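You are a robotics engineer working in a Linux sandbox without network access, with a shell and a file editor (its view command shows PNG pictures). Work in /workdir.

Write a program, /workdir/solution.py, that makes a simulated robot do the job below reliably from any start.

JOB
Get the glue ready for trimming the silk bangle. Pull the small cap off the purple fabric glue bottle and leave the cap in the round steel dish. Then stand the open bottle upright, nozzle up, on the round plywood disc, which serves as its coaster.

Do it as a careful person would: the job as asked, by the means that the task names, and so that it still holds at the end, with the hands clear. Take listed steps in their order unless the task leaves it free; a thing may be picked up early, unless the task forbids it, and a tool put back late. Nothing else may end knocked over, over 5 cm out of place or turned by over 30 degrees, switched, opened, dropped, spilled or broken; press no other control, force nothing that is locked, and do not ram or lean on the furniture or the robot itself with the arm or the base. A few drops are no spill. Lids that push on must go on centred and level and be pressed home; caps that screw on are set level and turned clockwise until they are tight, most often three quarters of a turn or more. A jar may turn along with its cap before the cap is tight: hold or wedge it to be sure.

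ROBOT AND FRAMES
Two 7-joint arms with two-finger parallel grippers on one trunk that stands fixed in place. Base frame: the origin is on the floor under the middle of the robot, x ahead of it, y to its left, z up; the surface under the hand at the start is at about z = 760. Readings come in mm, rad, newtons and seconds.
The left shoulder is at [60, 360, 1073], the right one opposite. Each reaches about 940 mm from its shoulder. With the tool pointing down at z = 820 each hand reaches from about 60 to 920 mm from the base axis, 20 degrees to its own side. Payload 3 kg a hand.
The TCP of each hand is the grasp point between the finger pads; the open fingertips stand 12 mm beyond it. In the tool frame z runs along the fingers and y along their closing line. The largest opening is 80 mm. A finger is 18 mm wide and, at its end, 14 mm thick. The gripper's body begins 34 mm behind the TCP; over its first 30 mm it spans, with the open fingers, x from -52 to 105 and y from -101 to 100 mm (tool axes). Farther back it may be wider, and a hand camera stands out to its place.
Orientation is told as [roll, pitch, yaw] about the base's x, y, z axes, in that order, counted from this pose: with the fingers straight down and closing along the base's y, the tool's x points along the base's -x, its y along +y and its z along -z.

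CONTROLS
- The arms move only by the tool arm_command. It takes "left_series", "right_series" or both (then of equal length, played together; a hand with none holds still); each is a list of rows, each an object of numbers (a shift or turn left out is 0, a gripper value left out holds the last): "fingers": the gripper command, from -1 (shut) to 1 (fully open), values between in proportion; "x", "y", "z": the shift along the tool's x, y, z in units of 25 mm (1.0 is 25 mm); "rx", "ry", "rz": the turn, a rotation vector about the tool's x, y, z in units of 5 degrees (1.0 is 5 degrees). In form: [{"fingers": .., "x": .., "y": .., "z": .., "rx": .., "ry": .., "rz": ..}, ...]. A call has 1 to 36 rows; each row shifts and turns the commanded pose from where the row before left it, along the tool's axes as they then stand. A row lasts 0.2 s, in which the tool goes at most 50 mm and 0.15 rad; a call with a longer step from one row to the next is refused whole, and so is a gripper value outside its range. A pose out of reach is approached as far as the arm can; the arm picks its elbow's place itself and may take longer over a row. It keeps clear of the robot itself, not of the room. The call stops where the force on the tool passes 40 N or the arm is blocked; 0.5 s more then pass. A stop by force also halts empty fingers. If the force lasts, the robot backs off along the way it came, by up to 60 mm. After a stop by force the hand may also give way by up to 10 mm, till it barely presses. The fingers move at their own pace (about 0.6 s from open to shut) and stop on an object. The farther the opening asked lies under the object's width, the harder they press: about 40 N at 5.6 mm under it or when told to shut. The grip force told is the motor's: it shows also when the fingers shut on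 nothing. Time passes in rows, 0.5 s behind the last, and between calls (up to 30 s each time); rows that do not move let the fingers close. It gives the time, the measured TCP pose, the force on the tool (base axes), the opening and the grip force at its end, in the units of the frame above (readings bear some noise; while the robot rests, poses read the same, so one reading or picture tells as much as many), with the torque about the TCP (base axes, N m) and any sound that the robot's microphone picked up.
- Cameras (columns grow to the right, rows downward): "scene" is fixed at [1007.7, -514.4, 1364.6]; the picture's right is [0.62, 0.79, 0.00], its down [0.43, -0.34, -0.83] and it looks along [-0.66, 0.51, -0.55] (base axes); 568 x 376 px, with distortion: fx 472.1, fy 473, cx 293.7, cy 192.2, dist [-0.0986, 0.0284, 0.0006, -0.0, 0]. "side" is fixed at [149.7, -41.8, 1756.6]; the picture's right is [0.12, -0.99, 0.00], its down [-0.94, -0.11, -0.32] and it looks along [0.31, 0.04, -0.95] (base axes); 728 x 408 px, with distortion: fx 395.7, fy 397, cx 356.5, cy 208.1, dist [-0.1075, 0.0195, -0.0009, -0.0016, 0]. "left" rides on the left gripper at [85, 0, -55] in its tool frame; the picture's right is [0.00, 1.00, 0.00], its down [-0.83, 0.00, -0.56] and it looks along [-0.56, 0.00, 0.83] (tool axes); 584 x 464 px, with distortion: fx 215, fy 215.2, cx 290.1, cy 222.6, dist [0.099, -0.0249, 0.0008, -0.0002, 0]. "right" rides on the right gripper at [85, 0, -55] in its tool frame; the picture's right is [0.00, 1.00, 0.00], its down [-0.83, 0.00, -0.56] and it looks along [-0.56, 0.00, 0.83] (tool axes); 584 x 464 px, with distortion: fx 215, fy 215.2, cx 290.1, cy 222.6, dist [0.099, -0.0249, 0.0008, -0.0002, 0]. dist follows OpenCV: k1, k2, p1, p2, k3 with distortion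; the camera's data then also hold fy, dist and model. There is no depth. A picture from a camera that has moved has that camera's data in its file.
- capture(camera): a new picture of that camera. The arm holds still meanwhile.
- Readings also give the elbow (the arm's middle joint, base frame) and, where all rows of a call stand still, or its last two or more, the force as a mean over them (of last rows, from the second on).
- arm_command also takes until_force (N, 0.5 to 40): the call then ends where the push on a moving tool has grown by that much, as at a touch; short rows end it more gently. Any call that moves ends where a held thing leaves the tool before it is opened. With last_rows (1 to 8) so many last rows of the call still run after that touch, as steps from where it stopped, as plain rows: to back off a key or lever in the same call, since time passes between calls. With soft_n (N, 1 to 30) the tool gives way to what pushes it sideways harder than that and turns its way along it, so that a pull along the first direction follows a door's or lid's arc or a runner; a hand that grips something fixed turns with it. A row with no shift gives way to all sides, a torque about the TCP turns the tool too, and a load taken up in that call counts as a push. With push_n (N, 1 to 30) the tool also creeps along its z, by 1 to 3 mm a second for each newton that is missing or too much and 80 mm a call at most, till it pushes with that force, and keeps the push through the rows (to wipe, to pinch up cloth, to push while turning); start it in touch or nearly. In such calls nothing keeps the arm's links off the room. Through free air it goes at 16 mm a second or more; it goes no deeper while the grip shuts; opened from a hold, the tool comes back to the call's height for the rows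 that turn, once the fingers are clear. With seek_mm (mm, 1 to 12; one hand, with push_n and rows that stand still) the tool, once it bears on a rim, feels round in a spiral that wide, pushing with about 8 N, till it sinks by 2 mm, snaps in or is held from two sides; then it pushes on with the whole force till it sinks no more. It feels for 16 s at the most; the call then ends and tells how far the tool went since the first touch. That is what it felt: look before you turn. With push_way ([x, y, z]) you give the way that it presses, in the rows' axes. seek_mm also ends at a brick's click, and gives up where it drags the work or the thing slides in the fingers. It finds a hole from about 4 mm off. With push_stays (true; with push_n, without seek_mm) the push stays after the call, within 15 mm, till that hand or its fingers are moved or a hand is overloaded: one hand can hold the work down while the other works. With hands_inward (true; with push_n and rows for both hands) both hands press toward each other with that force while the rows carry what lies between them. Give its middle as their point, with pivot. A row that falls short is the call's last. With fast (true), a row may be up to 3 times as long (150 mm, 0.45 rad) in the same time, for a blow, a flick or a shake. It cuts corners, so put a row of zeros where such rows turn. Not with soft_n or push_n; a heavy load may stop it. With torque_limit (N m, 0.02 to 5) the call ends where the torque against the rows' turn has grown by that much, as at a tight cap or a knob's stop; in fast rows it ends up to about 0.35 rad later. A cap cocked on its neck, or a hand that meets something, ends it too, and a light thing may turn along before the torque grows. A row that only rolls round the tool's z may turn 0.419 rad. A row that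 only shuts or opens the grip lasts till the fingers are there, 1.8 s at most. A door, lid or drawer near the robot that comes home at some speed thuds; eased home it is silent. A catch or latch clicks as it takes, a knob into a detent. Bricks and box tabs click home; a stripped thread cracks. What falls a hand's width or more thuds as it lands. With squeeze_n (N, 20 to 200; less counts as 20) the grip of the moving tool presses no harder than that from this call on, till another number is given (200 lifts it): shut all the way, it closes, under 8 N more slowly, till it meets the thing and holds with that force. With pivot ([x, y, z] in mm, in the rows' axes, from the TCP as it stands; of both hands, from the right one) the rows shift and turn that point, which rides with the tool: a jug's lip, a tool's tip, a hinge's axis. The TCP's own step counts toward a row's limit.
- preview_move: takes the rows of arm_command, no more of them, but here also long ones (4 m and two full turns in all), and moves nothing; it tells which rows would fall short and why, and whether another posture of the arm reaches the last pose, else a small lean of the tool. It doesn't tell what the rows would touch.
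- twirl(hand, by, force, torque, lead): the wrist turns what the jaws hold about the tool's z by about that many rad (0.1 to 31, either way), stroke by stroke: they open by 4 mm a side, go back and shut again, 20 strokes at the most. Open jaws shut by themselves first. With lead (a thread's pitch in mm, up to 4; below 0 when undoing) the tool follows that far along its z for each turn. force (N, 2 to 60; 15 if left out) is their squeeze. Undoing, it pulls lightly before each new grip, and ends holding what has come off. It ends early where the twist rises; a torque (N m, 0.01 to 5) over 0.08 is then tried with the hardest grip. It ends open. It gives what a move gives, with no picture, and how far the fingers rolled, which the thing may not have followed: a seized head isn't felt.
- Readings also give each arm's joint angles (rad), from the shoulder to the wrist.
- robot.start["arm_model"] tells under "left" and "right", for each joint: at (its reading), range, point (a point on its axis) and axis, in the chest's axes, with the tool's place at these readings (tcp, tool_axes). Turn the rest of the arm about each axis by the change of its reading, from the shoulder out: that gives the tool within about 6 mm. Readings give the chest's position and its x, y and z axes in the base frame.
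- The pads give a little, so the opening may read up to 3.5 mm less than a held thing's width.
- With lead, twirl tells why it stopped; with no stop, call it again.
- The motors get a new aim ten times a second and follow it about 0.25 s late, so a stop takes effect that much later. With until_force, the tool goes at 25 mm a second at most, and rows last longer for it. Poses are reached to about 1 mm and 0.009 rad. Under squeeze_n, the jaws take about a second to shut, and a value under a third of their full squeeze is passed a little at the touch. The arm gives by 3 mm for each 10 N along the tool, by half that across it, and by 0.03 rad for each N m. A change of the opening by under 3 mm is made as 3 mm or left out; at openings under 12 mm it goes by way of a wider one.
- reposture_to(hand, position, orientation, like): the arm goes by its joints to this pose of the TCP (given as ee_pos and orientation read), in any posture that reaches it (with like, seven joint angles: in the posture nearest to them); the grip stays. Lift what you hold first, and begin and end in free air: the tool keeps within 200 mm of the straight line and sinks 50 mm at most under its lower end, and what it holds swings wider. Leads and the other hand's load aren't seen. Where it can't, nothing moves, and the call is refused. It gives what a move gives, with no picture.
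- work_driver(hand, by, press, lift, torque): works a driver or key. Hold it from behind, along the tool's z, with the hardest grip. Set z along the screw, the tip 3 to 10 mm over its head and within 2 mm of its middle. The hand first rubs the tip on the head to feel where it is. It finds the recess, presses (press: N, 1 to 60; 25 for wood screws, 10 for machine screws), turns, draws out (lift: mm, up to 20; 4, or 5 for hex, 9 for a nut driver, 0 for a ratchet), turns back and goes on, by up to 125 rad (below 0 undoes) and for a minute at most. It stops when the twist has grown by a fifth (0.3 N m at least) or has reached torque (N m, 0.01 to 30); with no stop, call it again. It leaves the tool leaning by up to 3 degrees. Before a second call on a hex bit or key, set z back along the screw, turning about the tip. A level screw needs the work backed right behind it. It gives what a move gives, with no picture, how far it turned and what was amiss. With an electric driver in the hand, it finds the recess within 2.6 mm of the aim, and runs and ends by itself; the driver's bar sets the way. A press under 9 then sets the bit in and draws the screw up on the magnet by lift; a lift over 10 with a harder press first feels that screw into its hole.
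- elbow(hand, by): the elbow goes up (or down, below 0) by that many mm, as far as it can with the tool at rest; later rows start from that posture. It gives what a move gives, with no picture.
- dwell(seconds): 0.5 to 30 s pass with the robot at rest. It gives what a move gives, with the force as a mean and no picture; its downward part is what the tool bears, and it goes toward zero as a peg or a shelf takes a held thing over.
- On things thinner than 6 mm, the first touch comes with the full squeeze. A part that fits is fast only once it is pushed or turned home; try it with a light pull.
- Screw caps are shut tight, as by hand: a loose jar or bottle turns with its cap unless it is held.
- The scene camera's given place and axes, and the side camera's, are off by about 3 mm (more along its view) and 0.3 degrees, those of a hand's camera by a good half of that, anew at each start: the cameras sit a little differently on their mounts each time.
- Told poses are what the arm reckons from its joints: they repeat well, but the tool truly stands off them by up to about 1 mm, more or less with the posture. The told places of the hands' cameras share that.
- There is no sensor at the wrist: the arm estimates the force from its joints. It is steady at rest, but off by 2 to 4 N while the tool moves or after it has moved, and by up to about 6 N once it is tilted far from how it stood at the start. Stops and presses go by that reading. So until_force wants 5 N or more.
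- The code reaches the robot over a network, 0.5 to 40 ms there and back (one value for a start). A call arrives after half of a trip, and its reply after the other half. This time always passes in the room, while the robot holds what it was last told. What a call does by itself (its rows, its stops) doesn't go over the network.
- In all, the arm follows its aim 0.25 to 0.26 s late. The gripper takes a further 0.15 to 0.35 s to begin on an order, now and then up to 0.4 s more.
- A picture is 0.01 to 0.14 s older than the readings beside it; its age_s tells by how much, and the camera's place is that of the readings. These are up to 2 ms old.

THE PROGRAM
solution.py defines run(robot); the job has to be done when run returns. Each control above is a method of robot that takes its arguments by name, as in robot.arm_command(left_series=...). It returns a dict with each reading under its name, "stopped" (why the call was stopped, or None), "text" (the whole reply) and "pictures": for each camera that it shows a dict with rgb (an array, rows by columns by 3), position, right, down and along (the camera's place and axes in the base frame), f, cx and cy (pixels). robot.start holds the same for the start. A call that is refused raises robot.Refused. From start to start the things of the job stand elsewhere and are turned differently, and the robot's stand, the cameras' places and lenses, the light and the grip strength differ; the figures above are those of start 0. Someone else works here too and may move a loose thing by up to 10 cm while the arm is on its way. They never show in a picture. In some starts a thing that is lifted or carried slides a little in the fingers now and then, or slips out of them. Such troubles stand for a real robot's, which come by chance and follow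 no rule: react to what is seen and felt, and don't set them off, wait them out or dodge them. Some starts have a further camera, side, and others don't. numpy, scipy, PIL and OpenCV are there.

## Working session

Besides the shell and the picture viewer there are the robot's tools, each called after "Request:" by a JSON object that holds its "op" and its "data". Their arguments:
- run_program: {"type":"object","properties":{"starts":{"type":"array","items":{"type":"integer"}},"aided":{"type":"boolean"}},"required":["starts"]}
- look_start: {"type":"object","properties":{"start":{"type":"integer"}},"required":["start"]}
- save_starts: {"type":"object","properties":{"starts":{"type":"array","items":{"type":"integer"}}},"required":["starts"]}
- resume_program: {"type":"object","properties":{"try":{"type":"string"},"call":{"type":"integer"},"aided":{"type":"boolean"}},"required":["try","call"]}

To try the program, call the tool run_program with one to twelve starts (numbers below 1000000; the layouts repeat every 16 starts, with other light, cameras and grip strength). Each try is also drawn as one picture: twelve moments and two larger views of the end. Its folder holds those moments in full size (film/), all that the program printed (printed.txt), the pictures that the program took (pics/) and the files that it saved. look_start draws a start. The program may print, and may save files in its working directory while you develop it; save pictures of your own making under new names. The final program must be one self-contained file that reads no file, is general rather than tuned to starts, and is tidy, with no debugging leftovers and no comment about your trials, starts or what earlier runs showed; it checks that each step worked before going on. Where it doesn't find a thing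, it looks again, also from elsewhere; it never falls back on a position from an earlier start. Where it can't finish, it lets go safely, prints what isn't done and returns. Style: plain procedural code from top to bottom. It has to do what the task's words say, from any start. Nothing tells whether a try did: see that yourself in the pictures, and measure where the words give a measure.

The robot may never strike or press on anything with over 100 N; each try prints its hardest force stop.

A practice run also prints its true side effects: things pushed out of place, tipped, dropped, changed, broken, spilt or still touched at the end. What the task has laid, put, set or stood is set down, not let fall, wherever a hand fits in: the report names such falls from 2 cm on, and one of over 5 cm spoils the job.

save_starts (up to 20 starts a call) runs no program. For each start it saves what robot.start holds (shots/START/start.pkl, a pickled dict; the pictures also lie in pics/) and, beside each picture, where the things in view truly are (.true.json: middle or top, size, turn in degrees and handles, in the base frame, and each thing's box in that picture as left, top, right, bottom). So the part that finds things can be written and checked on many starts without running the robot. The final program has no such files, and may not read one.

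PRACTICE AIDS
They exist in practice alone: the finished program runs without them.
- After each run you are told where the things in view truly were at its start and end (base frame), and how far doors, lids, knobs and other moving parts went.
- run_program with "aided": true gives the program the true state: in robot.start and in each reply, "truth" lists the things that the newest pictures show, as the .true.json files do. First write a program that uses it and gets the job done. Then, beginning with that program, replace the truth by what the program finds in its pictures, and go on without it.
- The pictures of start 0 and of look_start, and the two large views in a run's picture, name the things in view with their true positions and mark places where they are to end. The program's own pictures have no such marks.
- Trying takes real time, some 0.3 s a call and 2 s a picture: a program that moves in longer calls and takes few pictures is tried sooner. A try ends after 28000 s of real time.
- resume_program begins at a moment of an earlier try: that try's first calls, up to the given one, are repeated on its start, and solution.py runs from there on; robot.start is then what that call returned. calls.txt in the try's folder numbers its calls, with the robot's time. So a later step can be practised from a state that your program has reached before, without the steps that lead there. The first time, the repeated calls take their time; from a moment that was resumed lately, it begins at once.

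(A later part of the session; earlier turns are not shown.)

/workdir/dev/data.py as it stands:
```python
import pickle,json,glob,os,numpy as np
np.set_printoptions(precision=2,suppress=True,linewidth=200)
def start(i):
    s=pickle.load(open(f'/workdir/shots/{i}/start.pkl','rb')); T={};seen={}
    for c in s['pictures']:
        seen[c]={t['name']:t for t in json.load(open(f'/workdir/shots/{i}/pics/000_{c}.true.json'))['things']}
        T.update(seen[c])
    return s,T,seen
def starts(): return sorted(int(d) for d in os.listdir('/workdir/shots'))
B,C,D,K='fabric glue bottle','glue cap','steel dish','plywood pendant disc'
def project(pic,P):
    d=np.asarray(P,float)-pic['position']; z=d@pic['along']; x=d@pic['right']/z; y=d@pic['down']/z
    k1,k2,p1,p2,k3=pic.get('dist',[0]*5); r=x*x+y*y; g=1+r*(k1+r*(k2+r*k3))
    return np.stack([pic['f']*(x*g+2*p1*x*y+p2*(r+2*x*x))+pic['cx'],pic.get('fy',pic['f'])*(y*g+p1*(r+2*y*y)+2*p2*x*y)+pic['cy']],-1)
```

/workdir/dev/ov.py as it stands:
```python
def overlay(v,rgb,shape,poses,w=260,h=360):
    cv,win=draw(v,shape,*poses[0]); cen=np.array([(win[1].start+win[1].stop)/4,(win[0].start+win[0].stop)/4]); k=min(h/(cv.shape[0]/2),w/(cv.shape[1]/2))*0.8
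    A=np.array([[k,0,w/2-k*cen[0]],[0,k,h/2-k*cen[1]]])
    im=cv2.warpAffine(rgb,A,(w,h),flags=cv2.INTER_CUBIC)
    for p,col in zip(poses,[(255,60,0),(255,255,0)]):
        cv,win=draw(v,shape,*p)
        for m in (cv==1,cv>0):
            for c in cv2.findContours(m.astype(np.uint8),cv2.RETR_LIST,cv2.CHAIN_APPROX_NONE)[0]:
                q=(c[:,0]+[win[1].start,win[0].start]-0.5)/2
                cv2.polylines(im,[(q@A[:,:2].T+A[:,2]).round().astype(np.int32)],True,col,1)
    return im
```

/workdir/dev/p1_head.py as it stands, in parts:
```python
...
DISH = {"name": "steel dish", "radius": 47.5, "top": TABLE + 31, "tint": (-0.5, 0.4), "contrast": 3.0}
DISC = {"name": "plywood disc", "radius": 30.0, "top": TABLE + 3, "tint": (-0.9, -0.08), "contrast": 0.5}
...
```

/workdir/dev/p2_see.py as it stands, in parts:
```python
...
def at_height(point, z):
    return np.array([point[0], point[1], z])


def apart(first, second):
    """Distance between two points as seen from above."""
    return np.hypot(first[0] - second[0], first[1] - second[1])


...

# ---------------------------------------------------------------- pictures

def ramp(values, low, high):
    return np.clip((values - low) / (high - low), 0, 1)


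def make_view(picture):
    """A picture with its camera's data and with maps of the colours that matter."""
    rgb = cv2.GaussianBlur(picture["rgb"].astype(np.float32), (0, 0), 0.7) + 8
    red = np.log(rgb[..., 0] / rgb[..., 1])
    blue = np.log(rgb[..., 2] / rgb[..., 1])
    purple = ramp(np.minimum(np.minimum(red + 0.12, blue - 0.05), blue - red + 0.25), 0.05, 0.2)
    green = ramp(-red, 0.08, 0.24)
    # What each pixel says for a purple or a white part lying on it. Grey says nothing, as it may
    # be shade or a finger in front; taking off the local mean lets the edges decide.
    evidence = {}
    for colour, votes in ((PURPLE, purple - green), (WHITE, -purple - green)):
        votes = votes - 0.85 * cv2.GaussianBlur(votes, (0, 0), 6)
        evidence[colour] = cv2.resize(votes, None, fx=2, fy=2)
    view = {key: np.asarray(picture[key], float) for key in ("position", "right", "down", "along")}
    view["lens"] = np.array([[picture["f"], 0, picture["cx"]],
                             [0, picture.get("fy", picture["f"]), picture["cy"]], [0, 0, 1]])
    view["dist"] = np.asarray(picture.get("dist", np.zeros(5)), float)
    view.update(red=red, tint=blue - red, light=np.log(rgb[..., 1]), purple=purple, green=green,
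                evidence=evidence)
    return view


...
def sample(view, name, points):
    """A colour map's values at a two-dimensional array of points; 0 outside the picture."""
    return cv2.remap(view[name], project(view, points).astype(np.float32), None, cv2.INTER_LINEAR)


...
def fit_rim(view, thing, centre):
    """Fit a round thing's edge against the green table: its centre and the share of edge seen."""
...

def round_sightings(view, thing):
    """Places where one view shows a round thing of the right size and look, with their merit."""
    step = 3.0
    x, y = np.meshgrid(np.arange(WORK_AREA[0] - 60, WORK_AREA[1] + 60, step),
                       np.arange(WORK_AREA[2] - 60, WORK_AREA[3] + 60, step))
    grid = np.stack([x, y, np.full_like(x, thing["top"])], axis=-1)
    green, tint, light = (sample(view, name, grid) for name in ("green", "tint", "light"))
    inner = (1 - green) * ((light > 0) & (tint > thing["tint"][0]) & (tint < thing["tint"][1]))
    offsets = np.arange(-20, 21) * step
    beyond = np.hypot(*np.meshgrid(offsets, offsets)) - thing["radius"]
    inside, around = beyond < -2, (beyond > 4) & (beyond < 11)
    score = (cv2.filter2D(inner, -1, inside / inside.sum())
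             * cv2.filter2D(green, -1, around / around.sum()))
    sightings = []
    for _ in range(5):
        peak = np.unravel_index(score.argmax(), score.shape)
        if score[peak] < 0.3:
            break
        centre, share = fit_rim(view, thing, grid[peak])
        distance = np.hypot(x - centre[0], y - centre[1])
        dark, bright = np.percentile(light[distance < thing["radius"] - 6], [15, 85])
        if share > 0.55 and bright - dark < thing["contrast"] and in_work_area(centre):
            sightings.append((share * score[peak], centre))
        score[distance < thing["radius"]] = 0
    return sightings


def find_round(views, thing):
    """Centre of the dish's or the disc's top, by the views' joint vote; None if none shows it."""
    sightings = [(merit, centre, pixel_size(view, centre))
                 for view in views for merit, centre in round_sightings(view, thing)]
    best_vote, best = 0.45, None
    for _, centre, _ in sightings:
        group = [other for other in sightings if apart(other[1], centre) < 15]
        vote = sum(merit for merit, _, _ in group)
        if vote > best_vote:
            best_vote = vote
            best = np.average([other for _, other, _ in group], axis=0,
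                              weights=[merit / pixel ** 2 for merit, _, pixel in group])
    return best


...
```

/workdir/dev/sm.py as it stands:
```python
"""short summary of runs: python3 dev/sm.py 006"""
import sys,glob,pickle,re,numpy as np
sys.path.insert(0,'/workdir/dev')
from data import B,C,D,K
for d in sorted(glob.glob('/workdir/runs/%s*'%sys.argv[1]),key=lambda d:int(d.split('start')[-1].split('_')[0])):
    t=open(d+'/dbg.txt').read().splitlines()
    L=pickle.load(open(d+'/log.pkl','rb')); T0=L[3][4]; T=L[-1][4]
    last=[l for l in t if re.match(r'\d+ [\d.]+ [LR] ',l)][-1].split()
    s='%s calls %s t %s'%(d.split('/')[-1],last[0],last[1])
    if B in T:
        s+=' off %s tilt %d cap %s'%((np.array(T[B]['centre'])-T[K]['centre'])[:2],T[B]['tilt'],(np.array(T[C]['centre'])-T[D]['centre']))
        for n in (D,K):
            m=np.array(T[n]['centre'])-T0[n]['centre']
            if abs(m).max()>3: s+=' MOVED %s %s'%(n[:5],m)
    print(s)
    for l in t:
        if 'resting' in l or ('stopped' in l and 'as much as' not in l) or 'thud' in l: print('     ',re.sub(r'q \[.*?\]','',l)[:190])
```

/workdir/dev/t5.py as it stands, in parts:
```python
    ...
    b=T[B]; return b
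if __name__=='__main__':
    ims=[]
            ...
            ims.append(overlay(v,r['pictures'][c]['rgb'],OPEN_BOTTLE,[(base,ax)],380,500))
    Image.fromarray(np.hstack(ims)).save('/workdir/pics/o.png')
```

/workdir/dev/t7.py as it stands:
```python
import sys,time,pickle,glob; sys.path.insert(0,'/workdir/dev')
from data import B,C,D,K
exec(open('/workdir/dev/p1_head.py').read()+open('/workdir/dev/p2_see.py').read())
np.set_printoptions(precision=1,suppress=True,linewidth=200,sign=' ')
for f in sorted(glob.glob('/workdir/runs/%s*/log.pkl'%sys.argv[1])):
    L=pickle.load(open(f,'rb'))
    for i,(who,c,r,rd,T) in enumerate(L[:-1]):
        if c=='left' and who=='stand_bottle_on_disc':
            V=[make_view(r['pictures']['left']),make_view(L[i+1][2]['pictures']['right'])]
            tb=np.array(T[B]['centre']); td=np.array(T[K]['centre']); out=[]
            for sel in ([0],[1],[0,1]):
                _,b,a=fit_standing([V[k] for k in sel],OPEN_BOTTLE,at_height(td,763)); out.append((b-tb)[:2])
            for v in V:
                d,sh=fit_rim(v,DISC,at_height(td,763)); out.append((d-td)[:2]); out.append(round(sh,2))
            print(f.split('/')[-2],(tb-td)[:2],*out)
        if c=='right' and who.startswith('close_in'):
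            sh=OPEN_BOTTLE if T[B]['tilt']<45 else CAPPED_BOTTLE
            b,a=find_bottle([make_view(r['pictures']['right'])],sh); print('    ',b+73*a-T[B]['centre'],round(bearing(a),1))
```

```bash
cd /workdir; python3 dev/sm.py 006; sed -n 36,52p runs/006_start2/dbg.txt | sed 's/q \[.*\]//' | cut -c1-200
```

```text
006_start2 calls 518 t 311.4 off [-144.  -39.] tilt 1 cap [ 67.   0. 101.]
006_start6 calls 101 t 142.1 off [ 1. -2.] tilt 0 cap [-1. -3. -4.]
          resting off [-0.6  0.8  0.5] [1.5 0.3]
006_start9 calls 70 t 93.8 off [0. 0.] tilt 0 cap [-3. -5. -4.]
          resting off [ 0.5 -0.3  0.1] [0.2 0.2]
006_start10 calls 74 t 92.5 off [1. 1.] tilt 0 cap [-3. -2. -4.]
          resting off [0.2 2.  1.2] [ 1.2 -3.4]
006_start11 calls 108 t 145.4 off [0. 2.] tilt 0 cap [ 7. -2. -4.]
      21 24.0 R pick_up_bottle<hold_bottle [678, 103, 896] [0, -12, 4] F [0, -1, 1] w 79.9 11.6   stopped in row 10 (right hand): the held thing left the tool; the commanded pose is now the measur
      40 53.9 R pick_up_bottle<hold_bottle [672, 101, 894] [0, 78, -90] F [-1, 0, -2] w 79.9 11.9   stopped in row 6 (right hand): the held thing left the tool; the commanded pose is now the measu
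          resting off [-0.4  0.7  0. ] [0.  0.1]
006_start12 calls 83 t 106.7 off [-2.  1.] tilt 0 cap [-2. -2. -4.]
          resting off [-1.2  1.8  0.5] [0.4 1.4]
006_start13 calls 90 t 119.1 off [-1. -2.] tilt 0 cap [ 4.  0. -4.]
      22 27.6 R carry<pull_cap_off [633, -174, 891] [0, 50, -61] F [-1, 2, 5] w 80.0 0.0   stopped in row 16 (right hand): the held thing left the tool; the commanded pose is now the measured one
          resting off [-1.1 -1.2  1.2] [0.2 3.5]
006_start14 calls 209 t 300.8 off [ 1. -3.] tilt 0 cap [-3.  2. -4.]
      22 27.9 R carry<pull_cap_off [520, 4, 889] [0, 66, -77] F [2, 3, 2] w 79.9 5.3  thud stopped in row 20 (right hand): the held thing left the tool; the commanded pose is now the measured one
      63 98.2 R carry<pull_cap_off [496, -11, 888] [0, 77, -90] F [2, 4, 1] w 79.9 16.2  thud stopped in row 20 (right hand): the held thing left the tool; the commanded pose is now the measured o
      103 164.6 R pick_up_bottle<hold_bottle [462, 75, 859] [0, -12, -30] F [-2, 2, -2] w 79.9 0.0   stopped in row 6 (right hand): the held thing left the tool; the commanded pose is now the meas
      122 187.4 R pick_up_bottle<hold_bottle [437, 39, 839] [0, -12, -30] F [-1, 3, -1] w 79.9 16.5   stopped in row 5 (right hand): the held thing left the tool; the commanded pose is now the mea
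      141 211.3 R pick_up_bottle<hold_bottle [438, 41, 886] [0, -12, -30] F [1, 3, -1] w 79.9 3.3   stopped in row 8 (right hand): the held thing left the tool; the commanded pose is now the measu
          resting off [ 0.5 -2.6  0.8] [1.4 1.9]
006_start15 calls 70 t 90.3 off [ 1. -5.] tilt 0 cap [-1. -1. -4.]
          resting off [-1.7  0.6  1.1] [1.9 2.6]
32 38.8 L pull_cap_off [472, -67, 958] [-1, 65, 89] F [1, 0, -1] w 36.4 37.8   
33 41.3 L pull_cap_off [471, -95, 946] [0, 65, 90] F [1, 0, -2] w 36.4 37.8   
34 42.8 L shut<pull_cap_off [471, -95, 946] [0, 65, 90] F [0, 0, -2] w 11.9 37.8   
35 46.1 L pull_cap_off [472, -96, 979] [1, 65, 90] F [1, 1, -2] w 11.9 37.8  pop 
36 48.5 L pull_cap_off [472, 24, 979] [-1, 65, 90] F [-1, -1, -2] w 11.9 37.8   
37   pic right pull_cap_off [('ttle', [470, -97, 883], 1), ('dish', [578, 167, 776], 0), ('disc', [614, -58, 761], 0), (' cap', [473, 21, 979], 1)]
38 53.2 L locate_dish<leave_cap_in_dish [650, 166, 881] [0, 0, 0] F [1, 0, 0] w 11.9 37.8   
39   pic left locate_dish<leave_cap_in_dish [('ttle', [470, -97, 883], 1), ('dish', [578, 167, 776], 0), ('disc', [614, -58, 761], 0), (' cap', [649, 167, 878], 66)]
40   pic scene look_everywhere<search [('ttle', [470, -97, 883], 1), ('dish', [578, 167, 776], 0), ('disc', [614, -58, 761], 0), (' cap', [649, 167, 878], 65)]
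41   pic right look_everywhere<search [('ttle', [470, -97, 883], 1), ('dish', [578, 167, 776], 0), ('disc', [614, -58, 761], 0), (' cap', [649, 167, 878], 65)]
42   pic left look_everywhere<search [('ttle', [470, -97, 883], 1), ('dish', [578, 167, 776], 0), ('disc', [614, -58, 761], 0), (' cap', [649, 167, 878], 65)]
43   pic side look_everywhere<search [('ttle', [470, -97, 883], 1), ('dish', [578, 167, 776], 0), ('disc', [614, -58, 761], 0), (' cap', [649, 167, 878], 65)]
44 55.3 L locate_dish<leave_cap_in_dish [577, 166, 821] [0, 0, 0] F [2, 0, 0] w 11.9 37.8   
45   pic left locate_dish<leave_cap_in_dish [('ttle', [470, -97, 883], 1), ('dish', [578, 167, 776], 0), ('disc', [614, -58, 761], 0), (' cap', [575, 166, 818], 65)]
46 57.1 L locate_dish<leave_cap_in_dish [646, 166, 882] [0, -1, 0] F [0, -1, 0] w 11.9 37.8   
47   pic left locate_dish<leave_cap_in_dish [('ttle', [470, -97, 883], 1), ('dish', [578, 167, 776], 0), ('disc', [614, -58, 761], 0), (' cap', [645, 167, 878], 66)]
48   pic scene look_everywhere<search [('ttle', [470, -97, 883], 1), ('dish', [578, 167, 776], 0), ('disc', [614, -58, 761], 0), (' cap', [645, 167, 878], 66)]
```

```bash
cd /workdir; cat > dev/pp.py <<'EOF'
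"""pictures by call number: pp.py run:n,n run:n ..."""
import sys,pickle,re,numpy as np,cv2
from PIL import Image
def pics(run):
    L=pickle.load(open(f'/workdir/runs/{run}/log.pkl','rb'))
    ns=[int(l.split()[0]) for l in open(f'/workdir/runs/{run}/dbg.txt') if re.match(r'\d+   pic',l)]
    return dict(zip(ns,L))
if __name__=='__main__':
    ims=[]
    for a in sys.argv[1:]:
        run,ns=a.split(':'); P=pics(run)
        for n in ns.split(','):
            w,c,r,rd,T=P[int(n)]; im=cv2.resize(r['pictures'][c]['rgb'],(520,414)).copy(); cv2.putText(im,f'{run} {n}',(4,16),0,0.5,(255,255,0),1); ims.append(im)
    while len(ims)%3 and len(ims)>3: ims.append(ims[0]*0)
    Image.fromarray(np.vstack([np.hstack(ims[i:i+3]) for i in range(0,len(ims),3)])).save('/workdir/pics/o.png')
EOF
grep -n "leave_cap\|pick_up_cap\|left look" runs/006_start6/dbg.txt | sed 's/q \[.*\]//;s/(.ttle.*disc[^)]*)//' | cut -c1-150 | head -30;  grep "centre_bottle" runs/006_start12/dbg.txt | sed 's/q \[.*\]//' | cut -c1-200
```

```text
5:5   pic left look_everywhere<survey [, (' cap', [669, 49, 779], 90)]
9:9   pic left look_everywhere<search [, (' cap', [669, 49, 779], 90)]
42:38 53.7 L locate_dish<leave_cap_in_dish [614, 147, 881] [0, 0, 0] F [-1, -1, 1] w 11.9 38.0   
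43:39   pic left locate_dish<leave_cap_in_dish [, (' cap', [612, 147, 882], 65)]
44:40 55.5 L locate_dish<leave_cap_in_dish [544, 148, 820] [0, 0, -1] F [1, -1, 1] w 11.9 38.0   
45:41   pic left locate_dish<leave_cap_in_dish [, (' cap', [543, 148, 821], 65)]
46:42 57.6 L leave_cap_in_dish [543, 147, 797] [0, 0, 0] F [0, 1, 2] w 11.9 38.0   
47:43 60.6 L leave_cap_in_dish [544, 147, 782] [0, 0, 0] F [0, 1, 2] w 11.9 38.0   
48:44 61.9 L open_to<leave_cap_in_dish [544, 147, 782] [0, 0, 1] F [1, 1, 3] w 21.8 38.0   
49:45 63.4 L back_off<leave_cap_in_dish [543, 147, 832] [0, 0, 1] F [0, 0, 0] w 21.8 38.0   
50:46 64.9 L leave_cap_in_dish [583, 147, 891] [0, 0, 0] F [-1, 0, 1] w 21.8 38.0   
53:49   pic left look_everywhere<search [, (' cap', [539, 146, 772], 94)]
57:53 73.6 L open_to<pick_up_cap [584, 147, 971] [0, 0, 0] F [-1, 1, -1] w 79.9 38.0   
60:56   pic left look_everywhere<search [, (' cap', [539, 146, 772], 94)]
62:58 78.8 L travel<pick_up_cap [584, 148, 1011] [0, 0, 0] F [0, 1, 1] w 79.9 38.0   
63:59 83.9 L travel<pick_up_cap [509, 169, 1011] [0, -1, -122] F [1, 0, 3] w 79.9 38.0   
64:60 86.0 L travel<pick_up_cap [509, 170, 840] [0, 0, -122] F [0, 0, 2] w 79.9 38.0   
65:61   pic left pick_up_cap<leave_cap_in_dish [, (' cap', [539, 146, 772], 94)]
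66:62 91.3 L pick_up_cap<leave_cap_in_dish [539, 147, 849] [0, 0, -1] F [-1, -1, 0] w 79.9 38.0   
67:63   pic left pick_up_cap<leave_cap_in_dish [, (' cap', [539, 146, 772], 94)]
68:64 93.0 L open_to<pick_up_cap [539, 147, 849] [0, 0, -1] F [-1, -1, 0] w 24.1 38.0   
69:65 94.3 L pick_up_cap<leave_cap_in_dish [541, 146, 817] [0, 0, -1] F [-1, 0, 2] w 24.1 38.0   
70:66 99.0 L pick_up_cap<leave_cap_in_dish [541, 146, 781] [0, 0, -1] F [-1, 1, 2] w 24.1 38.0   
71:67 100.7 L shut<pick_up_cap [541, 146, 781] [0, 0, -1] F [-1, 1, 1] w 11.6 38.0   
72:68 102.6 L pick_up_cap<leave_cap_in_dish [541, 146, 850] [0, 0, -1] F [0, 0, 0] w 11.6 38.0   
73:69 104.2 L locate_dish<leave_cap_in_dish [613, 147, 881] [0, 0, 0] F [0, 0, 1] w 11.6 38.0   
74:70   pic left locate_dish<leave_cap_in_dish [, (' cap', [611, 146, 874], 95)]
75:71 105.9 L locate_dish<leave_cap_in_dish [543, 146, 821] [0, 0, 0] F [0, 1, 2] w 11.6 38.0   
76:72   pic left locate_dish<leave_cap_in_dish [, (' cap', [541, 146, 813], 95)]
77:73 108.1 L leave_cap_in_dish [544, 147, 797] [0, 0, 0] F [0, -1, 2] w 11.6 38.0   
63   pic left centre_bottle_on_disc<stand_bottle_on_disc [('ttle', [391, 17, 836], 1), ('dish', [415, 406, 776], 0), ('disc', [394, 12, 761], 0), (' cap', [413, 404, 772], 94)]
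64 85.9 R carry<centre_bottle_on_disc [391, 18, 886] [-1, 78, -91] F [-2, -2, -2] w 79.9 38.0   
76   pic left centre_bottle_on_disc<stand_bottle_on_disc [('ttle', [392, 16, 836], 2), ('dish', [415, 406, 776], 0), ('disc', [394, 12, 761], 0), (' cap', [413, 404, 772], 94)]
```

```bash
cd /workdir; python3 dev/pp.py 006_start2:39,45 006_start6:49,47 006_start12:63,76
```

```text
(no output)
```

View /workdir/pics/o.png

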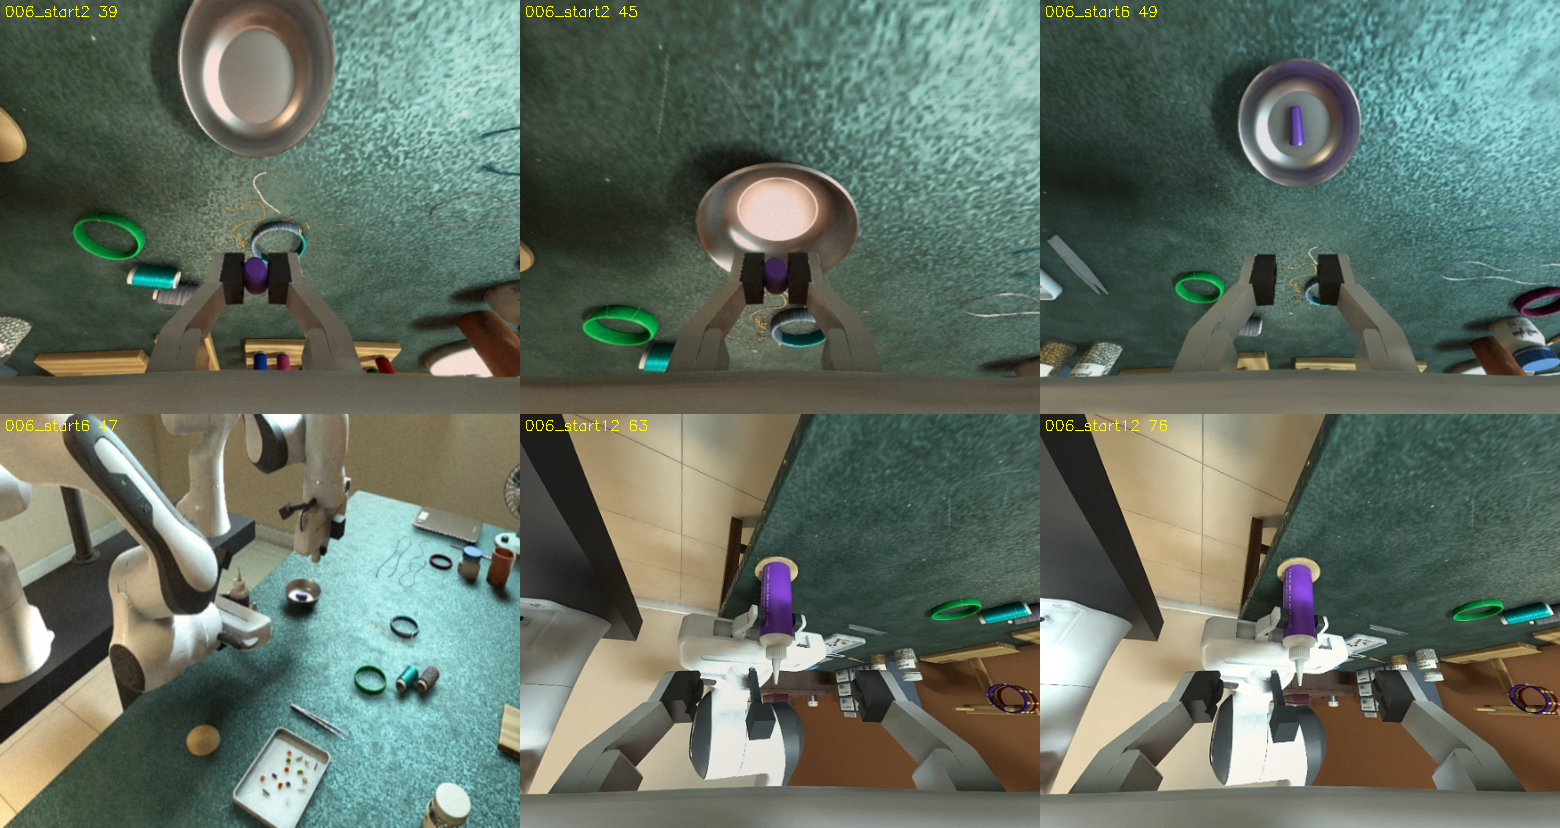

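```bash
cd /workdir; cat > dev/pre.py <<'EOF'
import sys,time,pickle,glob; sys.path.insert(0,'/workdir/dev')
from data import B,C,D,K
from pp import pics
exec(open('/workdir/dev/p1_head.py').read()+open('/workdir/dev/p2_see.py').read()+open('/workdir/dev/ov.py').read())
from PIL import Image
np.set_printoptions(precision=2,suppress=True,linewidth=200,sign=' ')
def V(run,n,_c={}):
    if run not in _c: _c[run]=pics(run)
    w,c,r,rd,T=_c[run][n]; v=make_view(r['pictures'][c]); v['rgb']=r['pictures'][c]['rgb']; return v,T
EOF
python3 - <<'EOF'
exec(open('/workdir/dev/pre.py').read())
for n in (39,45):
    v,T=V('006_start2',n); c=at_height(T[D]['centre'],791)
    print(fit_rim(v,DISH,c))
    g=c+np.stack(np.meshgrid(np.arange(-30,31,3.),np.arange(-30,31,3.),[0.]),-1)[:,:,0]
    print([np.percentile(sample(v,k,g),[10,50,90]) for k in('tint','green','red','light')])
    print('table',[np.percentile(sample(v,k,g+[0,100,0]),[10,50,90]) for k in('tint','green','red','light')])
for n in (63,76):
    v,T=V('006_start12',n); c=at_height(T[K]['centre'],763)
    print(c,[fit_rim(v,DISC,c+[0,d,0]) for d in (0,3,6)])
EOF
grep -n "over_disc" runs/006_start12/dbg.txt | head -5 | cut -c1-120
```

```text
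(array([ 576.48,  165.23,  791.  ]), np.float64(0.7833333333333333))
[array([-0.35, -0.14, -0.08]), array([ 0.,  0.,  0.]), array([ 0.01,  0.06,  0.17]), array([ 4.4 ,  4.92,  5.27])]
table [array([ 0.2 ,  0.23,  0.25]), array([ 0.99,  1.  ,  1.  ]), array([-0.31, -0.29, -0.25]), array([ 5.09,  5.28,  5.41])]
(array([ 576.08,  165.68,  791.  ]), np.float64(0.7666666666666667))
[array([-0.39, -0.21, -0.09]), array([ 0.,  0.,  0.]), array([ 0.05,  0.1 ,  0.24]), array([ 3.63,  4.64,  5.39])]
table [array([ 0.12,  0.19,  0.22]), array([ 1.,  1.,  1.]), array([-0.3 , -0.28, -0.25]), array([ 4.64,  4.83,  5.02])]
[ 394.   12.  763.] [(array([ 394.42,    5.4 ,  763.  ]), np.float64(0.43333333333333335)), (array([ 390.48,   14.29,  763.  ]), np.float64(0.75)), (array([ 390.34,   14.34,  763.  ]), np.float64(0.7333333333333333))]
[ 394.   12.  763.] [(array([ 390.95,   13.43,  763.  ]), np.float64(0.7833333333333333)), (array([ 391.  ,   13.37,  763.  ]), np.float64(0.7833333333333333)), (array([ 390.94,   13.38,  763.  ]), np.float64(0.7666666666666667))]
55:51 69.4 R carry<bring_bottle_over_disc [395, 19, 884] [0, 78, -90] F [-1, -1, -3] w 22.4 38.0 q [-0.4, 0.5, 0.9, 2.5,
56:52 71.3 L open_to<bring_bottle_over_disc [454, 405, 892] [0, 0, 0] F [-3, 0, 1] w 79.9 38.0 q [0.0, -0.1, -0.1, 2.7, 
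57:53 73.0 L travel<bring_bottle_over_disc [454, 405, 1009] [0, 0, 0] F [1, 1, 2] w 79.9 38.0 q [0.0, -0.4, -0.1, 2.6, -
58:54 76.4 L travel<bring_bottle_over_disc [345, 118, 1010] [0, -30, -65] F [-1, -1, 2] w 79.9 38.0 q [0.9, -0.7, -0.2, 
59:55 77.9 L travel<bring_bottle_over_disc [346, 118, 926] [0, -30, -65] F [0, 1, 2] w 79.9 38.0 q [1.4, -0.4, -0.7, 3.0
```

```bash
cd /workdir; python3 - <<'EOF'
exec(open('/workdir/dev/pre.py').read())
src=open('/workdir/dev/p2_see.py').read()
f=src[src.index('def round_sightings'):src.index('def find_round')].replace("        if share > 0.55","        print('  peak',grid[peak],score[peak],centre,share,bright-dark)\n        if share > 0.55")
exec(f)
for n in (39,45):
    v,T=V('006_start2',n); print(n,round_sightings(v,DISH))
for n in (39,41):
    v,T=V('006_start6',n); print(n,round_sightings(v,DISH))
EOF
```

```text
  peak [ 581.  167.  791.] 0.48991323 [ 576.48  165.25  791.  ] 0.7833333333333333 0.7020731449127204
  peak [ 902.  260.  791.] 0.44709894 [ 911.44  254.12  791.  ] 0.13333333333333333 0.2538553714752201
  peak [ 908.  401.  791.] 0.3827436 [ 912.61  412.46  791.  ] 0.11666666666666667 0.8235525131225581
  peak [ 863.  254.  791.] 0.37208205 [ 861.32  261.13  791.  ] 0.08333333333333333 0.2525521278381353
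  peak [ 683.  176.  791.] 0.34715995 [ 681.84  174.96  791.  ] 0.15 0.18709430694580043
39 [(np.float64(0.3837653597195943), array([ 576.48,  165.25,  791.  ]))]
  peak [ 569.  167.  791.] 0.4950683 [ 576.05  165.58  791.  ] 0.7666666666666667 1.6138495445251464
  peak [ 737.  242.  791.] 0.37306687 [ 735.92  248.3   791.  ] 0.06666666666666667 0.14176082611083984
  peak [ 680.  236.  791.] 0.34522128 [ 677.16  247.43  791.  ] 0.13333333333333333 0.15368857383728063
  peak [ 659.  203.  791.] 0.32255942 [ 655.85  190.74  791.  ] 0.2 1.203157663345337
  peak [734.  -4. 791.] 0.31974784 [738.31 -12.07 791.  ] 0.16666666666666666 0.11362934112548828
45 [(np.float64(0.37955237229665123), array([ 576.05,  165.58,  791.  ]))]
  peak [ 548.  146.  791.] 0.7307415 [ 543.43  147.09  791.  ] 0.85 0.6655264854431149
  peak [ 908.  254.  791.] 0.52007353 [ 904.77  251.63  791.  ] 0.13333333333333333 0.10567314624786395
  peak [ 854.   47.  791.] 0.50284415 [ 857.47   42.3   791.  ] 0.23333333333333334 0.12095341682434135
  peak [ 848.  233.  791.] 0.49376944 [ 847.94  240.39  791.  ] 0.11666666666666667 0.36589205265045166
  peak [ 908.   29.  791.] 0.46290427 [ 903.17   35.94  791.  ] 0.15 0.09924077987670898
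39 [(np.float64(0.6211302757263183), array([ 543.43,  147.09,  791.  ]))]
  peak [ 542.  146.  791.] 0.7487764 [ 542.13  147.48  791.  ] 0.7833333333333333 1.0750694274902344
  peak [ 695.   71.  791.] 0.44204468 [ 693.93   61.71  791.  ] 0.1 0.2025465965270996
  peak [ 710.  227.  791.] 0.44070387 [ 713.49  237.17  791.  ] 0.06666666666666667 0.17706532478332537
  peak [ 671.  197.  791.] 0.41197145 [ 681.28  186.5   791.  ] 0.25 0.4647077798843391
  peak [ 590.  152.  791.] 0.37763622 [ 583.71  159.37  791.  ] 0.1 1.2646339058876035
41 [(np.float64(0.5865414947271347), array([ 542.13,  147.48,  791.  ]))]
```

```bash
cd /workdir; python3 - <<'EOF'
exec(open('/workdir/dev/pre.py').read())
from data import start,starts
R={}
for i in starts():
    s,T,seen=start(i)
    for c,p in s['pictures'].items():
        v=make_view(p)
        g=np.stack(np.meshgrid(np.arange(420,640,5.),np.arange(-300,300,5.),[760.]),-1)[:,:,0]
        l=sample(v,'light',g); ok=l>0
        r=sample(v,'red',g)[ok]; t=sample(v,'tint',g)[ok]
        row=[np.percentile(r,20),np.median(r),np.median(t+r)]
        if c in('left','right'): row+= [np.median(v['red'][-25:,200:380]),np.median((v['red']+v['tint'])[-25:,200:380]),np.median(v['light'][-25:,200:380])]
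        R.setdefault(c,[]).append(row)
for c,a in R.items():
    a=np.array(a); print(c,len(a),'mean',a.mean(0),'sd',a.std(0),'min',a.min(0),'max',a.max(0))
    if a.shape[1]>3: print('  diff sd',(a[:,1]-a[:,3]).std(),(a[:,2]-a[:,4]).std())
print(np.array(R['left'])[2])
EOF
```

```text
scene 36 mean [-0.34 -0.28 -0.11] sd [ 0.05  0.06  0.06] min [-0.44 -0.41 -0.19] max [-0.21 -0.14  0.01]
right 36 mean [-0.39 -0.35 -0.04  0.01 -0.12  5.  ] sd [ 0.03  0.03  0.03  0.03  0.04  0.14] min [-0.44 -0.41 -0.13 -0.06 -0.21  4.72] max [-0.34 -0.28  0.01  0.09 -0.04  5.34]
  diff sd 0.035139352 0.035376504
left 36 mean [-0.35 -0.31 -0.11 -0.02 -0.1   4.96] sd [ 0.04  0.04  0.03  0.04  0.04  0.14] min [-0.44 -0.4  -0.17 -0.11 -0.17  4.71] max [-0.25 -0.18 -0.03  0.08 -0.01  5.37]
  diff sd 0.03439702 0.030650247
side 36 mean [-0.38 -0.32 -0.08] sd [ 0.03  0.04  0.03] min [-0.47 -0.42 -0.13] max [-0.3  -0.25 -0.  ]
[-0.25 -0.18 -0.17  0.06 -0.15  4.81]
```

```bash
cd /workdir; nproc; cat > dev/t8.py <<'EOF'
exec(open('/workdir/dev/pre.py').read())
from data import start,starts
from multiprocessing import Pool
cv2.setNumThreads(1)
def items():
    for i in starts():
        s,T,seen=start(i)
        for c,p in s['pictures'].items(): yield f'shot{i}',0,c,'start',p,T,seen[c]
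    for f in sorted(glob.glob('/workdir/runs/0*/dbg.txt')):
        run=f.split('/')[-2]; allT={}
        P=pics(run)
        for n,(w,c,r,rd,T) in list(P.items())[:70]:
            if D in T and K in T: yield run,n,c,w,r['pictures'][c],T,{t['name']:t for t in r['truth']}
def job(it):
    run,n,c,w,p,T,seen=it; v=make_view(p); out=[]
    for thing,name in ((DISH,D),(DISC,K)):
        S=round_sightings(v,thing); t=T[name]['centre']
        out.append((run,n,c,w,name,name in seen,[(m,apart(x,t),x) for m,x in S]))
    return out
if __name__=='__main__':
    with Pool(4) as P: R=[x for o in P.imap(job,items(),8) for x in o]
    for name in (D,K):
        for c in ('scene','side','left','right'):
            rr=[r for r in R if r[4]==name and r[2]==c]; vis=[r for r in rr if r[5]]
            tm=[max([m for m,d,_ in r[6] if d<15],default=0) for r in vis]; err=[d for r in vis for m,d,_ in r[6] if d<15]
            fp=sorted([(round(float(m),2),r[0],r[1],x[:2].round().tolist()) for r in rr for m,d,x in r[6] if d>=15],reverse=True)
            print(name[:5],c,'vis',len(vis),'merit pct',np.percentile(tm,[5,25,50]),'err',np.percentile(err,[50,95,100]),'fp',len(fp),fp[:3])
    print('dish close',sorted((round(float(max([m for m,d,_ in r[6] if d<15],default=0)),2),r[0],r[1]) for r in R if r[4]==D and r[3].startswith('locate_dish'))[:6])
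    print('disc close',sorted((round(float(max([m for m,d,_ in r[6] if d<15],default=0)),2),r[0],r[1]) for r in R if r[4]==K and r[2]=='left' and r[3].startswith('bring'))[:12])
EOF
time python3 dev/t8.py
```

```text
2
steel scene vis 106 merit pct [ 0.    0.44  0.74] err [  4.51  13.94  14.85] fp 2 [(0.78, 'shot26', 0, [480.0, 303.0]), (0.57, '006_start6', 54, [536.0, 162.0])]
steel side vis 105 merit pct [ 0.    0.    0.68] err [ 3.2   6.12  9.14] fp 0 []
steel left vis 224 merit pct [ 0.    0.    0.43] err [ 2.33  4.93  6.89] fp 0 []
steel right vis 248 merit pct [ 0.    0.    0.34] err [  3.12   8.87  10.15] fp 2 [(0.34, '006_start12', 26, [726.0, 514.0]), (0.31, '006_start15', 31, [554.0, -23.0])]
plywo scene vis 106 merit pct [ 0.    0.58  0.89] err [  5.57  11.77  13.89] fp 9 [(0.33, 'shot26', 0, [635.0, 413.0]), (0.3, 'shot5', 0, [483.0, -81.0]), (0.3, 'shot24', 0, [556.0, 295.0])]
plywo side vis 104 merit pct [ 0.    0.71  0.97] err [ 2.8   6.25  9.62] fp 6 [(0.28, '006_start15', 6, [347.0, 84.0]), (0.28, '005_start0', 116, [586.0, 316.0]), (0.28, '005_start0', 97, [586.0, 316.0])]
plywo left vis 224 merit pct [ 0.  0.  0.] err [  3.04   7.92  11.68] fp 1 [(0.21, '006_start13', 9, [450.0, 6.0])]
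plywo right vis 248 merit pct [ 0.  0.  0.] err [  2.58   7.05  14.27] fp 5 [(0.36, '006_start9', 4, [847.0, 471.0]), (0.33, '006_start9', 68, [850.0, 489.0]), (0.33, '006_start9', 8, [846.0, 471.0])]
dish close [(0.37, '006_start2', 61), (0.37, '006_start2', 92), (0.38, '006_start10', 39), (0.38, '006_start2', 39), (0.38, '006_start2', 45), (0.38, '006_start2', 53)]
disc close [(0.0, '005_start0', 135), (0.0, '005_start1', 60), (0.0, '005_start7', 78), (0.0, '005_start8', 79), (0.0, '006_start10', 63), (0.0, '006_start11', 97), (0.0, '006_start12', 59), (0.0, '006_start12', 72), (0.0, '006_start13', 79), (0.0, '006_start14', 198), (0.0, '006_start15', 59), (0.0, '006_start6', 90)]
real	0m33.197s
user	0m57.499s
sys	0m5.600s
```

```bash
cd /workdir; cat > dev/ed.py <<'EOF'
def sub(p,old,new):
    s=open(p).read(); assert s.count(old)==1,(p,old,s.count(old)); open(p,'w').write(s.replace(old,new))
def between(p,a,b,new):
    s=open(p).read(); i=s.index(a); j=s.index(b,i+1); open(p,'w').write(s[:i]+new+s[j:])
H,S,M,J=('/workdir/dev/p%s.py'%n for n in('1_head','2_see','3_move','4_job'))
EOF
python3 - <<'EOF'
exec(open('/workdir/dev/ed.py').read())
sub(S,'''    green = ramp(-red, 0.08, 0.24)
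''','''    table = np.clip(np.percentile(red, 15), -0.4, -0.2)  # the table is the greenest large thing
    green = ramp(red / table, 0.2, 0.6)
''')
EOF
sed -i "s/r\[3\].startswith('bring'))\[:12\]/r[3].startswith('bring') and r[6])[:6]/" dev/t8.py; python3 dev/t8.py
```

```text
steel scene vis 106 merit pct [ 0.    0.46  0.76] err [  4.71  14.07  14.9 ] fp 1 [(0.77, 'shot26', 0, [480.0, 303.0])]
steel side vis 105 merit pct [ 0.    0.    0.63] err [ 3.2   6.12  9.14] fp 2 [(0.28, '006_start12', 6, [413.0, -471.0]), (0.27, '006_start12', 10, [413.0, -471.0])]
steel left vis 224 merit pct [ 0.    0.    0.55] err [ 2.36  4.93  6.89] fp 0 []
steel right vis 248 merit pct [ 0.    0.    0.45] err [  3.09   8.87  10.15] fp 4 [(0.33, '006_start12', 26, [726.0, 514.0]), (0.31, '006_start15', 31, [554.0, -23.0]), (0.28, '005_start7', 79, [670.0, 518.0])]
plywo scene vis 106 merit pct [ 0.    0.72  0.95] err [  5.57  11.77  14.25] fp 10 [(0.35, 'shot24', 0, [556.0, 295.0]), (0.34, 'shot26', 0, [635.0, 413.0]), (0.3, '006_start10', 3, [368.0, -51.0])]
plywo side vis 104 merit pct [ 0.    0.74  0.99] err [ 2.8   6.27  9.62] fp 6 [(0.3, '005_start0', 116, [586.0, 316.0]), (0.3, '005_start0', 97, [586.0, 316.0]), (0.3, '005_start0', 92, [586.0, 317.0])]
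plywo left vis 224 merit pct [ 0.  0.  0.] err [  3.04   7.92  11.68] fp 1 [(0.21, '006_start13', 9, [450.0, 6.0])]
plywo right vis 248 merit pct [ 0.  0.  0.] err [  2.58   7.89  14.46] fp 7 [(0.38, '006_start9', 4, [847.0, 471.0]), (0.35, '006_start9', 68, [849.0, 489.0]), (0.34, '006_start9', 8, [846.0, 471.0])]
dish close [(0.38, '006_start10', 39), (0.45, '006_start2', 53), (0.45, '006_start2', 92), (0.46, '006_start2', 45), (0.46, '006_start2', 61), (0.46, '006_start2', 76)]
disc close [(0.87, '006_start9', 56), (0.88, '005_start0', 132), (0.89, '006_start14', 195), (0.89, '006_start6', 87), (0.92, '005_start1', 57), (0.92, '006_start11', 94)]
```

```bash
cd /workdir; tail -22 runs/006_start15/dbg.txt | sed 's/q \[.*\]//;s/, (.dish[^)]*)//;s/, (. cap[^)]*)//' | cut -c1-170; python3 dev/t7.py 006 | grep start
```

```text
52 69.6 L open_to<bring_bottle_over_disc [502, 373, 891] [0, 0, 0] F [0, -1, 0] w 79.9 38.1   
53 71.3 L travel<bring_bottle_over_disc [503, 372, 1010] [0, 0, 0] F [1, -3, 2] w 79.9 38.1   
54 74.7 L travel<bring_bottle_over_disc [396, 146, 1010] [0, -30, -65] F [1, -3, 4] w 79.9 38.1   
55 76.2 L travel<bring_bottle_over_disc [396, 144, 925] [0, -30, -65] F [1, -2, 3] w 79.9 38.1   
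56   pic left bring_bottle_over_disc<stand_bottle_on_disc [('ttle', [444, 42, 884], 1), ('disc', [445, 40, 761], 0)]
57   pic right bring_bottle_over_disc<stand_bottle_on_disc [('ttle', [444, 42, 884], 1), ('disc', [445, 40, 761], 0)]
    hold h=81.2 slant=21.8 err [-0.8  1.  -1.8] tilt 3.0/1
58 78.2 R carry<bring_bottle_over_disc [446, 42, 860] [-1, 68, -90] F [-3, -1, 0] w 79.9 38.1   
59   pic left bring_bottle_over_disc<stand_bottle_on_disc [('ttle', [446, 42, 853], 4), ('disc', [445, 40, 761], 0)]
60   pic right bring_bottle_over_disc<stand_bottle_on_disc [('ttle', [446, 42, 853], 4), ('disc', [445, 40, 761], 0)]
    hold h=82.1 slant=22.6 err [-1.7  1.7 -2.5] tilt 1.5/4
61 79.5 R carry<lower_bottle [446, 42, 855] [1, 67, -89] F [-3, -2, 0] w 79.9 38.1   
62 82.3 R carry<lower_bottle [448, 42, 844] [0, 67, -90] F [-3, -1, 2] w 79.9 38.1   stopped in row 11 (right hand): the force on the tool changed by as much as was asked
63   pic left centre_bottle_on_disc<stand_bottle_on_disc [('ttle', [447, 42, 837], 5), ('disc', [445, 40, 761], 0)]
    resting off [-1.7  0.6  1.1] [1.9 2.6]
64 83.7 R open_to<release_bottle [448, 42, 844] [0, 67, -90] F [-3, -1, 2] w 79.9 70.0   
65 85.2 R back_off<release_bottle [448, -5, 863] [0, 67, -90] F [-4, -1, 1] w 79.9 70.0   
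66 86.7 R release_bottle<stand_bottle_on_disc [448, -51, 922] [0, 67, -90] F [-3, 0, 1] w 79.9 70.0   
67   pic left stand_bottle_on_disc [('ttle', [446, 35, 836], 0), ('disc', [445, 40, 761], 0)]
68   pic right stand_bottle_on_disc [('ttle', [446, 35, 836], 0), ('disc', [445, 40, 761], 0)]
69 88.6 L withdraw [396, 205, 1010] [0, -30, -65] F [2, 0, 3] w 79.9 70.0   
70 90.3 R withdraw [447, -71, 1010] [0, 67, -90] F [-2, 0, 1] w 79.9 70.0   
006_start10 [ 1.  1.] [-1.9 -1.9] [ 0.3  3.3] [-1.2 -1.4] [-2.3 -1.8] 0.72 [ 0.2  2.6] 0.77
006_start11 [ 0.  2.] [-4.6  5.1] [-0.2  1.6] [-1.5  1.3] [-3.1  2.4] 0.73 [-0.4  0.6] 0.75
006_start12 [-2.  1.] [-1.9  1. ] [-0.5 -3.4] [-0.5 -2.9] [-3.1  1.2] 0.78 [-1.  -3.9] 0.88
006_start13 [-1. -2.] [-2.4  4.8] [-1.1 -0.9] [-0.8  0. ] [-2.7  4.9] 0.75 [-0.9 -1.4] 0.77
006_start14 [ 1. -3.] [ 1.2  1.6] [-1.2  1.9] [-0.7  2.7] [ 0.6  2.1] 0.72 [-1.   1.3] 0.73
006_start15 [ 1. -5.] [-1.5  4. ] [ 0.  -1.4] [ 0.4 -0.9] [-1.8  4.4] 0.73 [-0.1 -2.1] 0.82
006_start6 [ 1. -2.] [-2.2  0.9] [ 0.1 -2.2] [-0.5 -1.3] [-1.8  0.9] 0.73 [ 0.6 -2. ] 0.78
006_start9 [ 0.  0.] [-3.4  0.1] [-3.9  0.8] [-3.8  0.7] [-3.8  0.9] 0.75 [-4.1  1. ] 0.68
```

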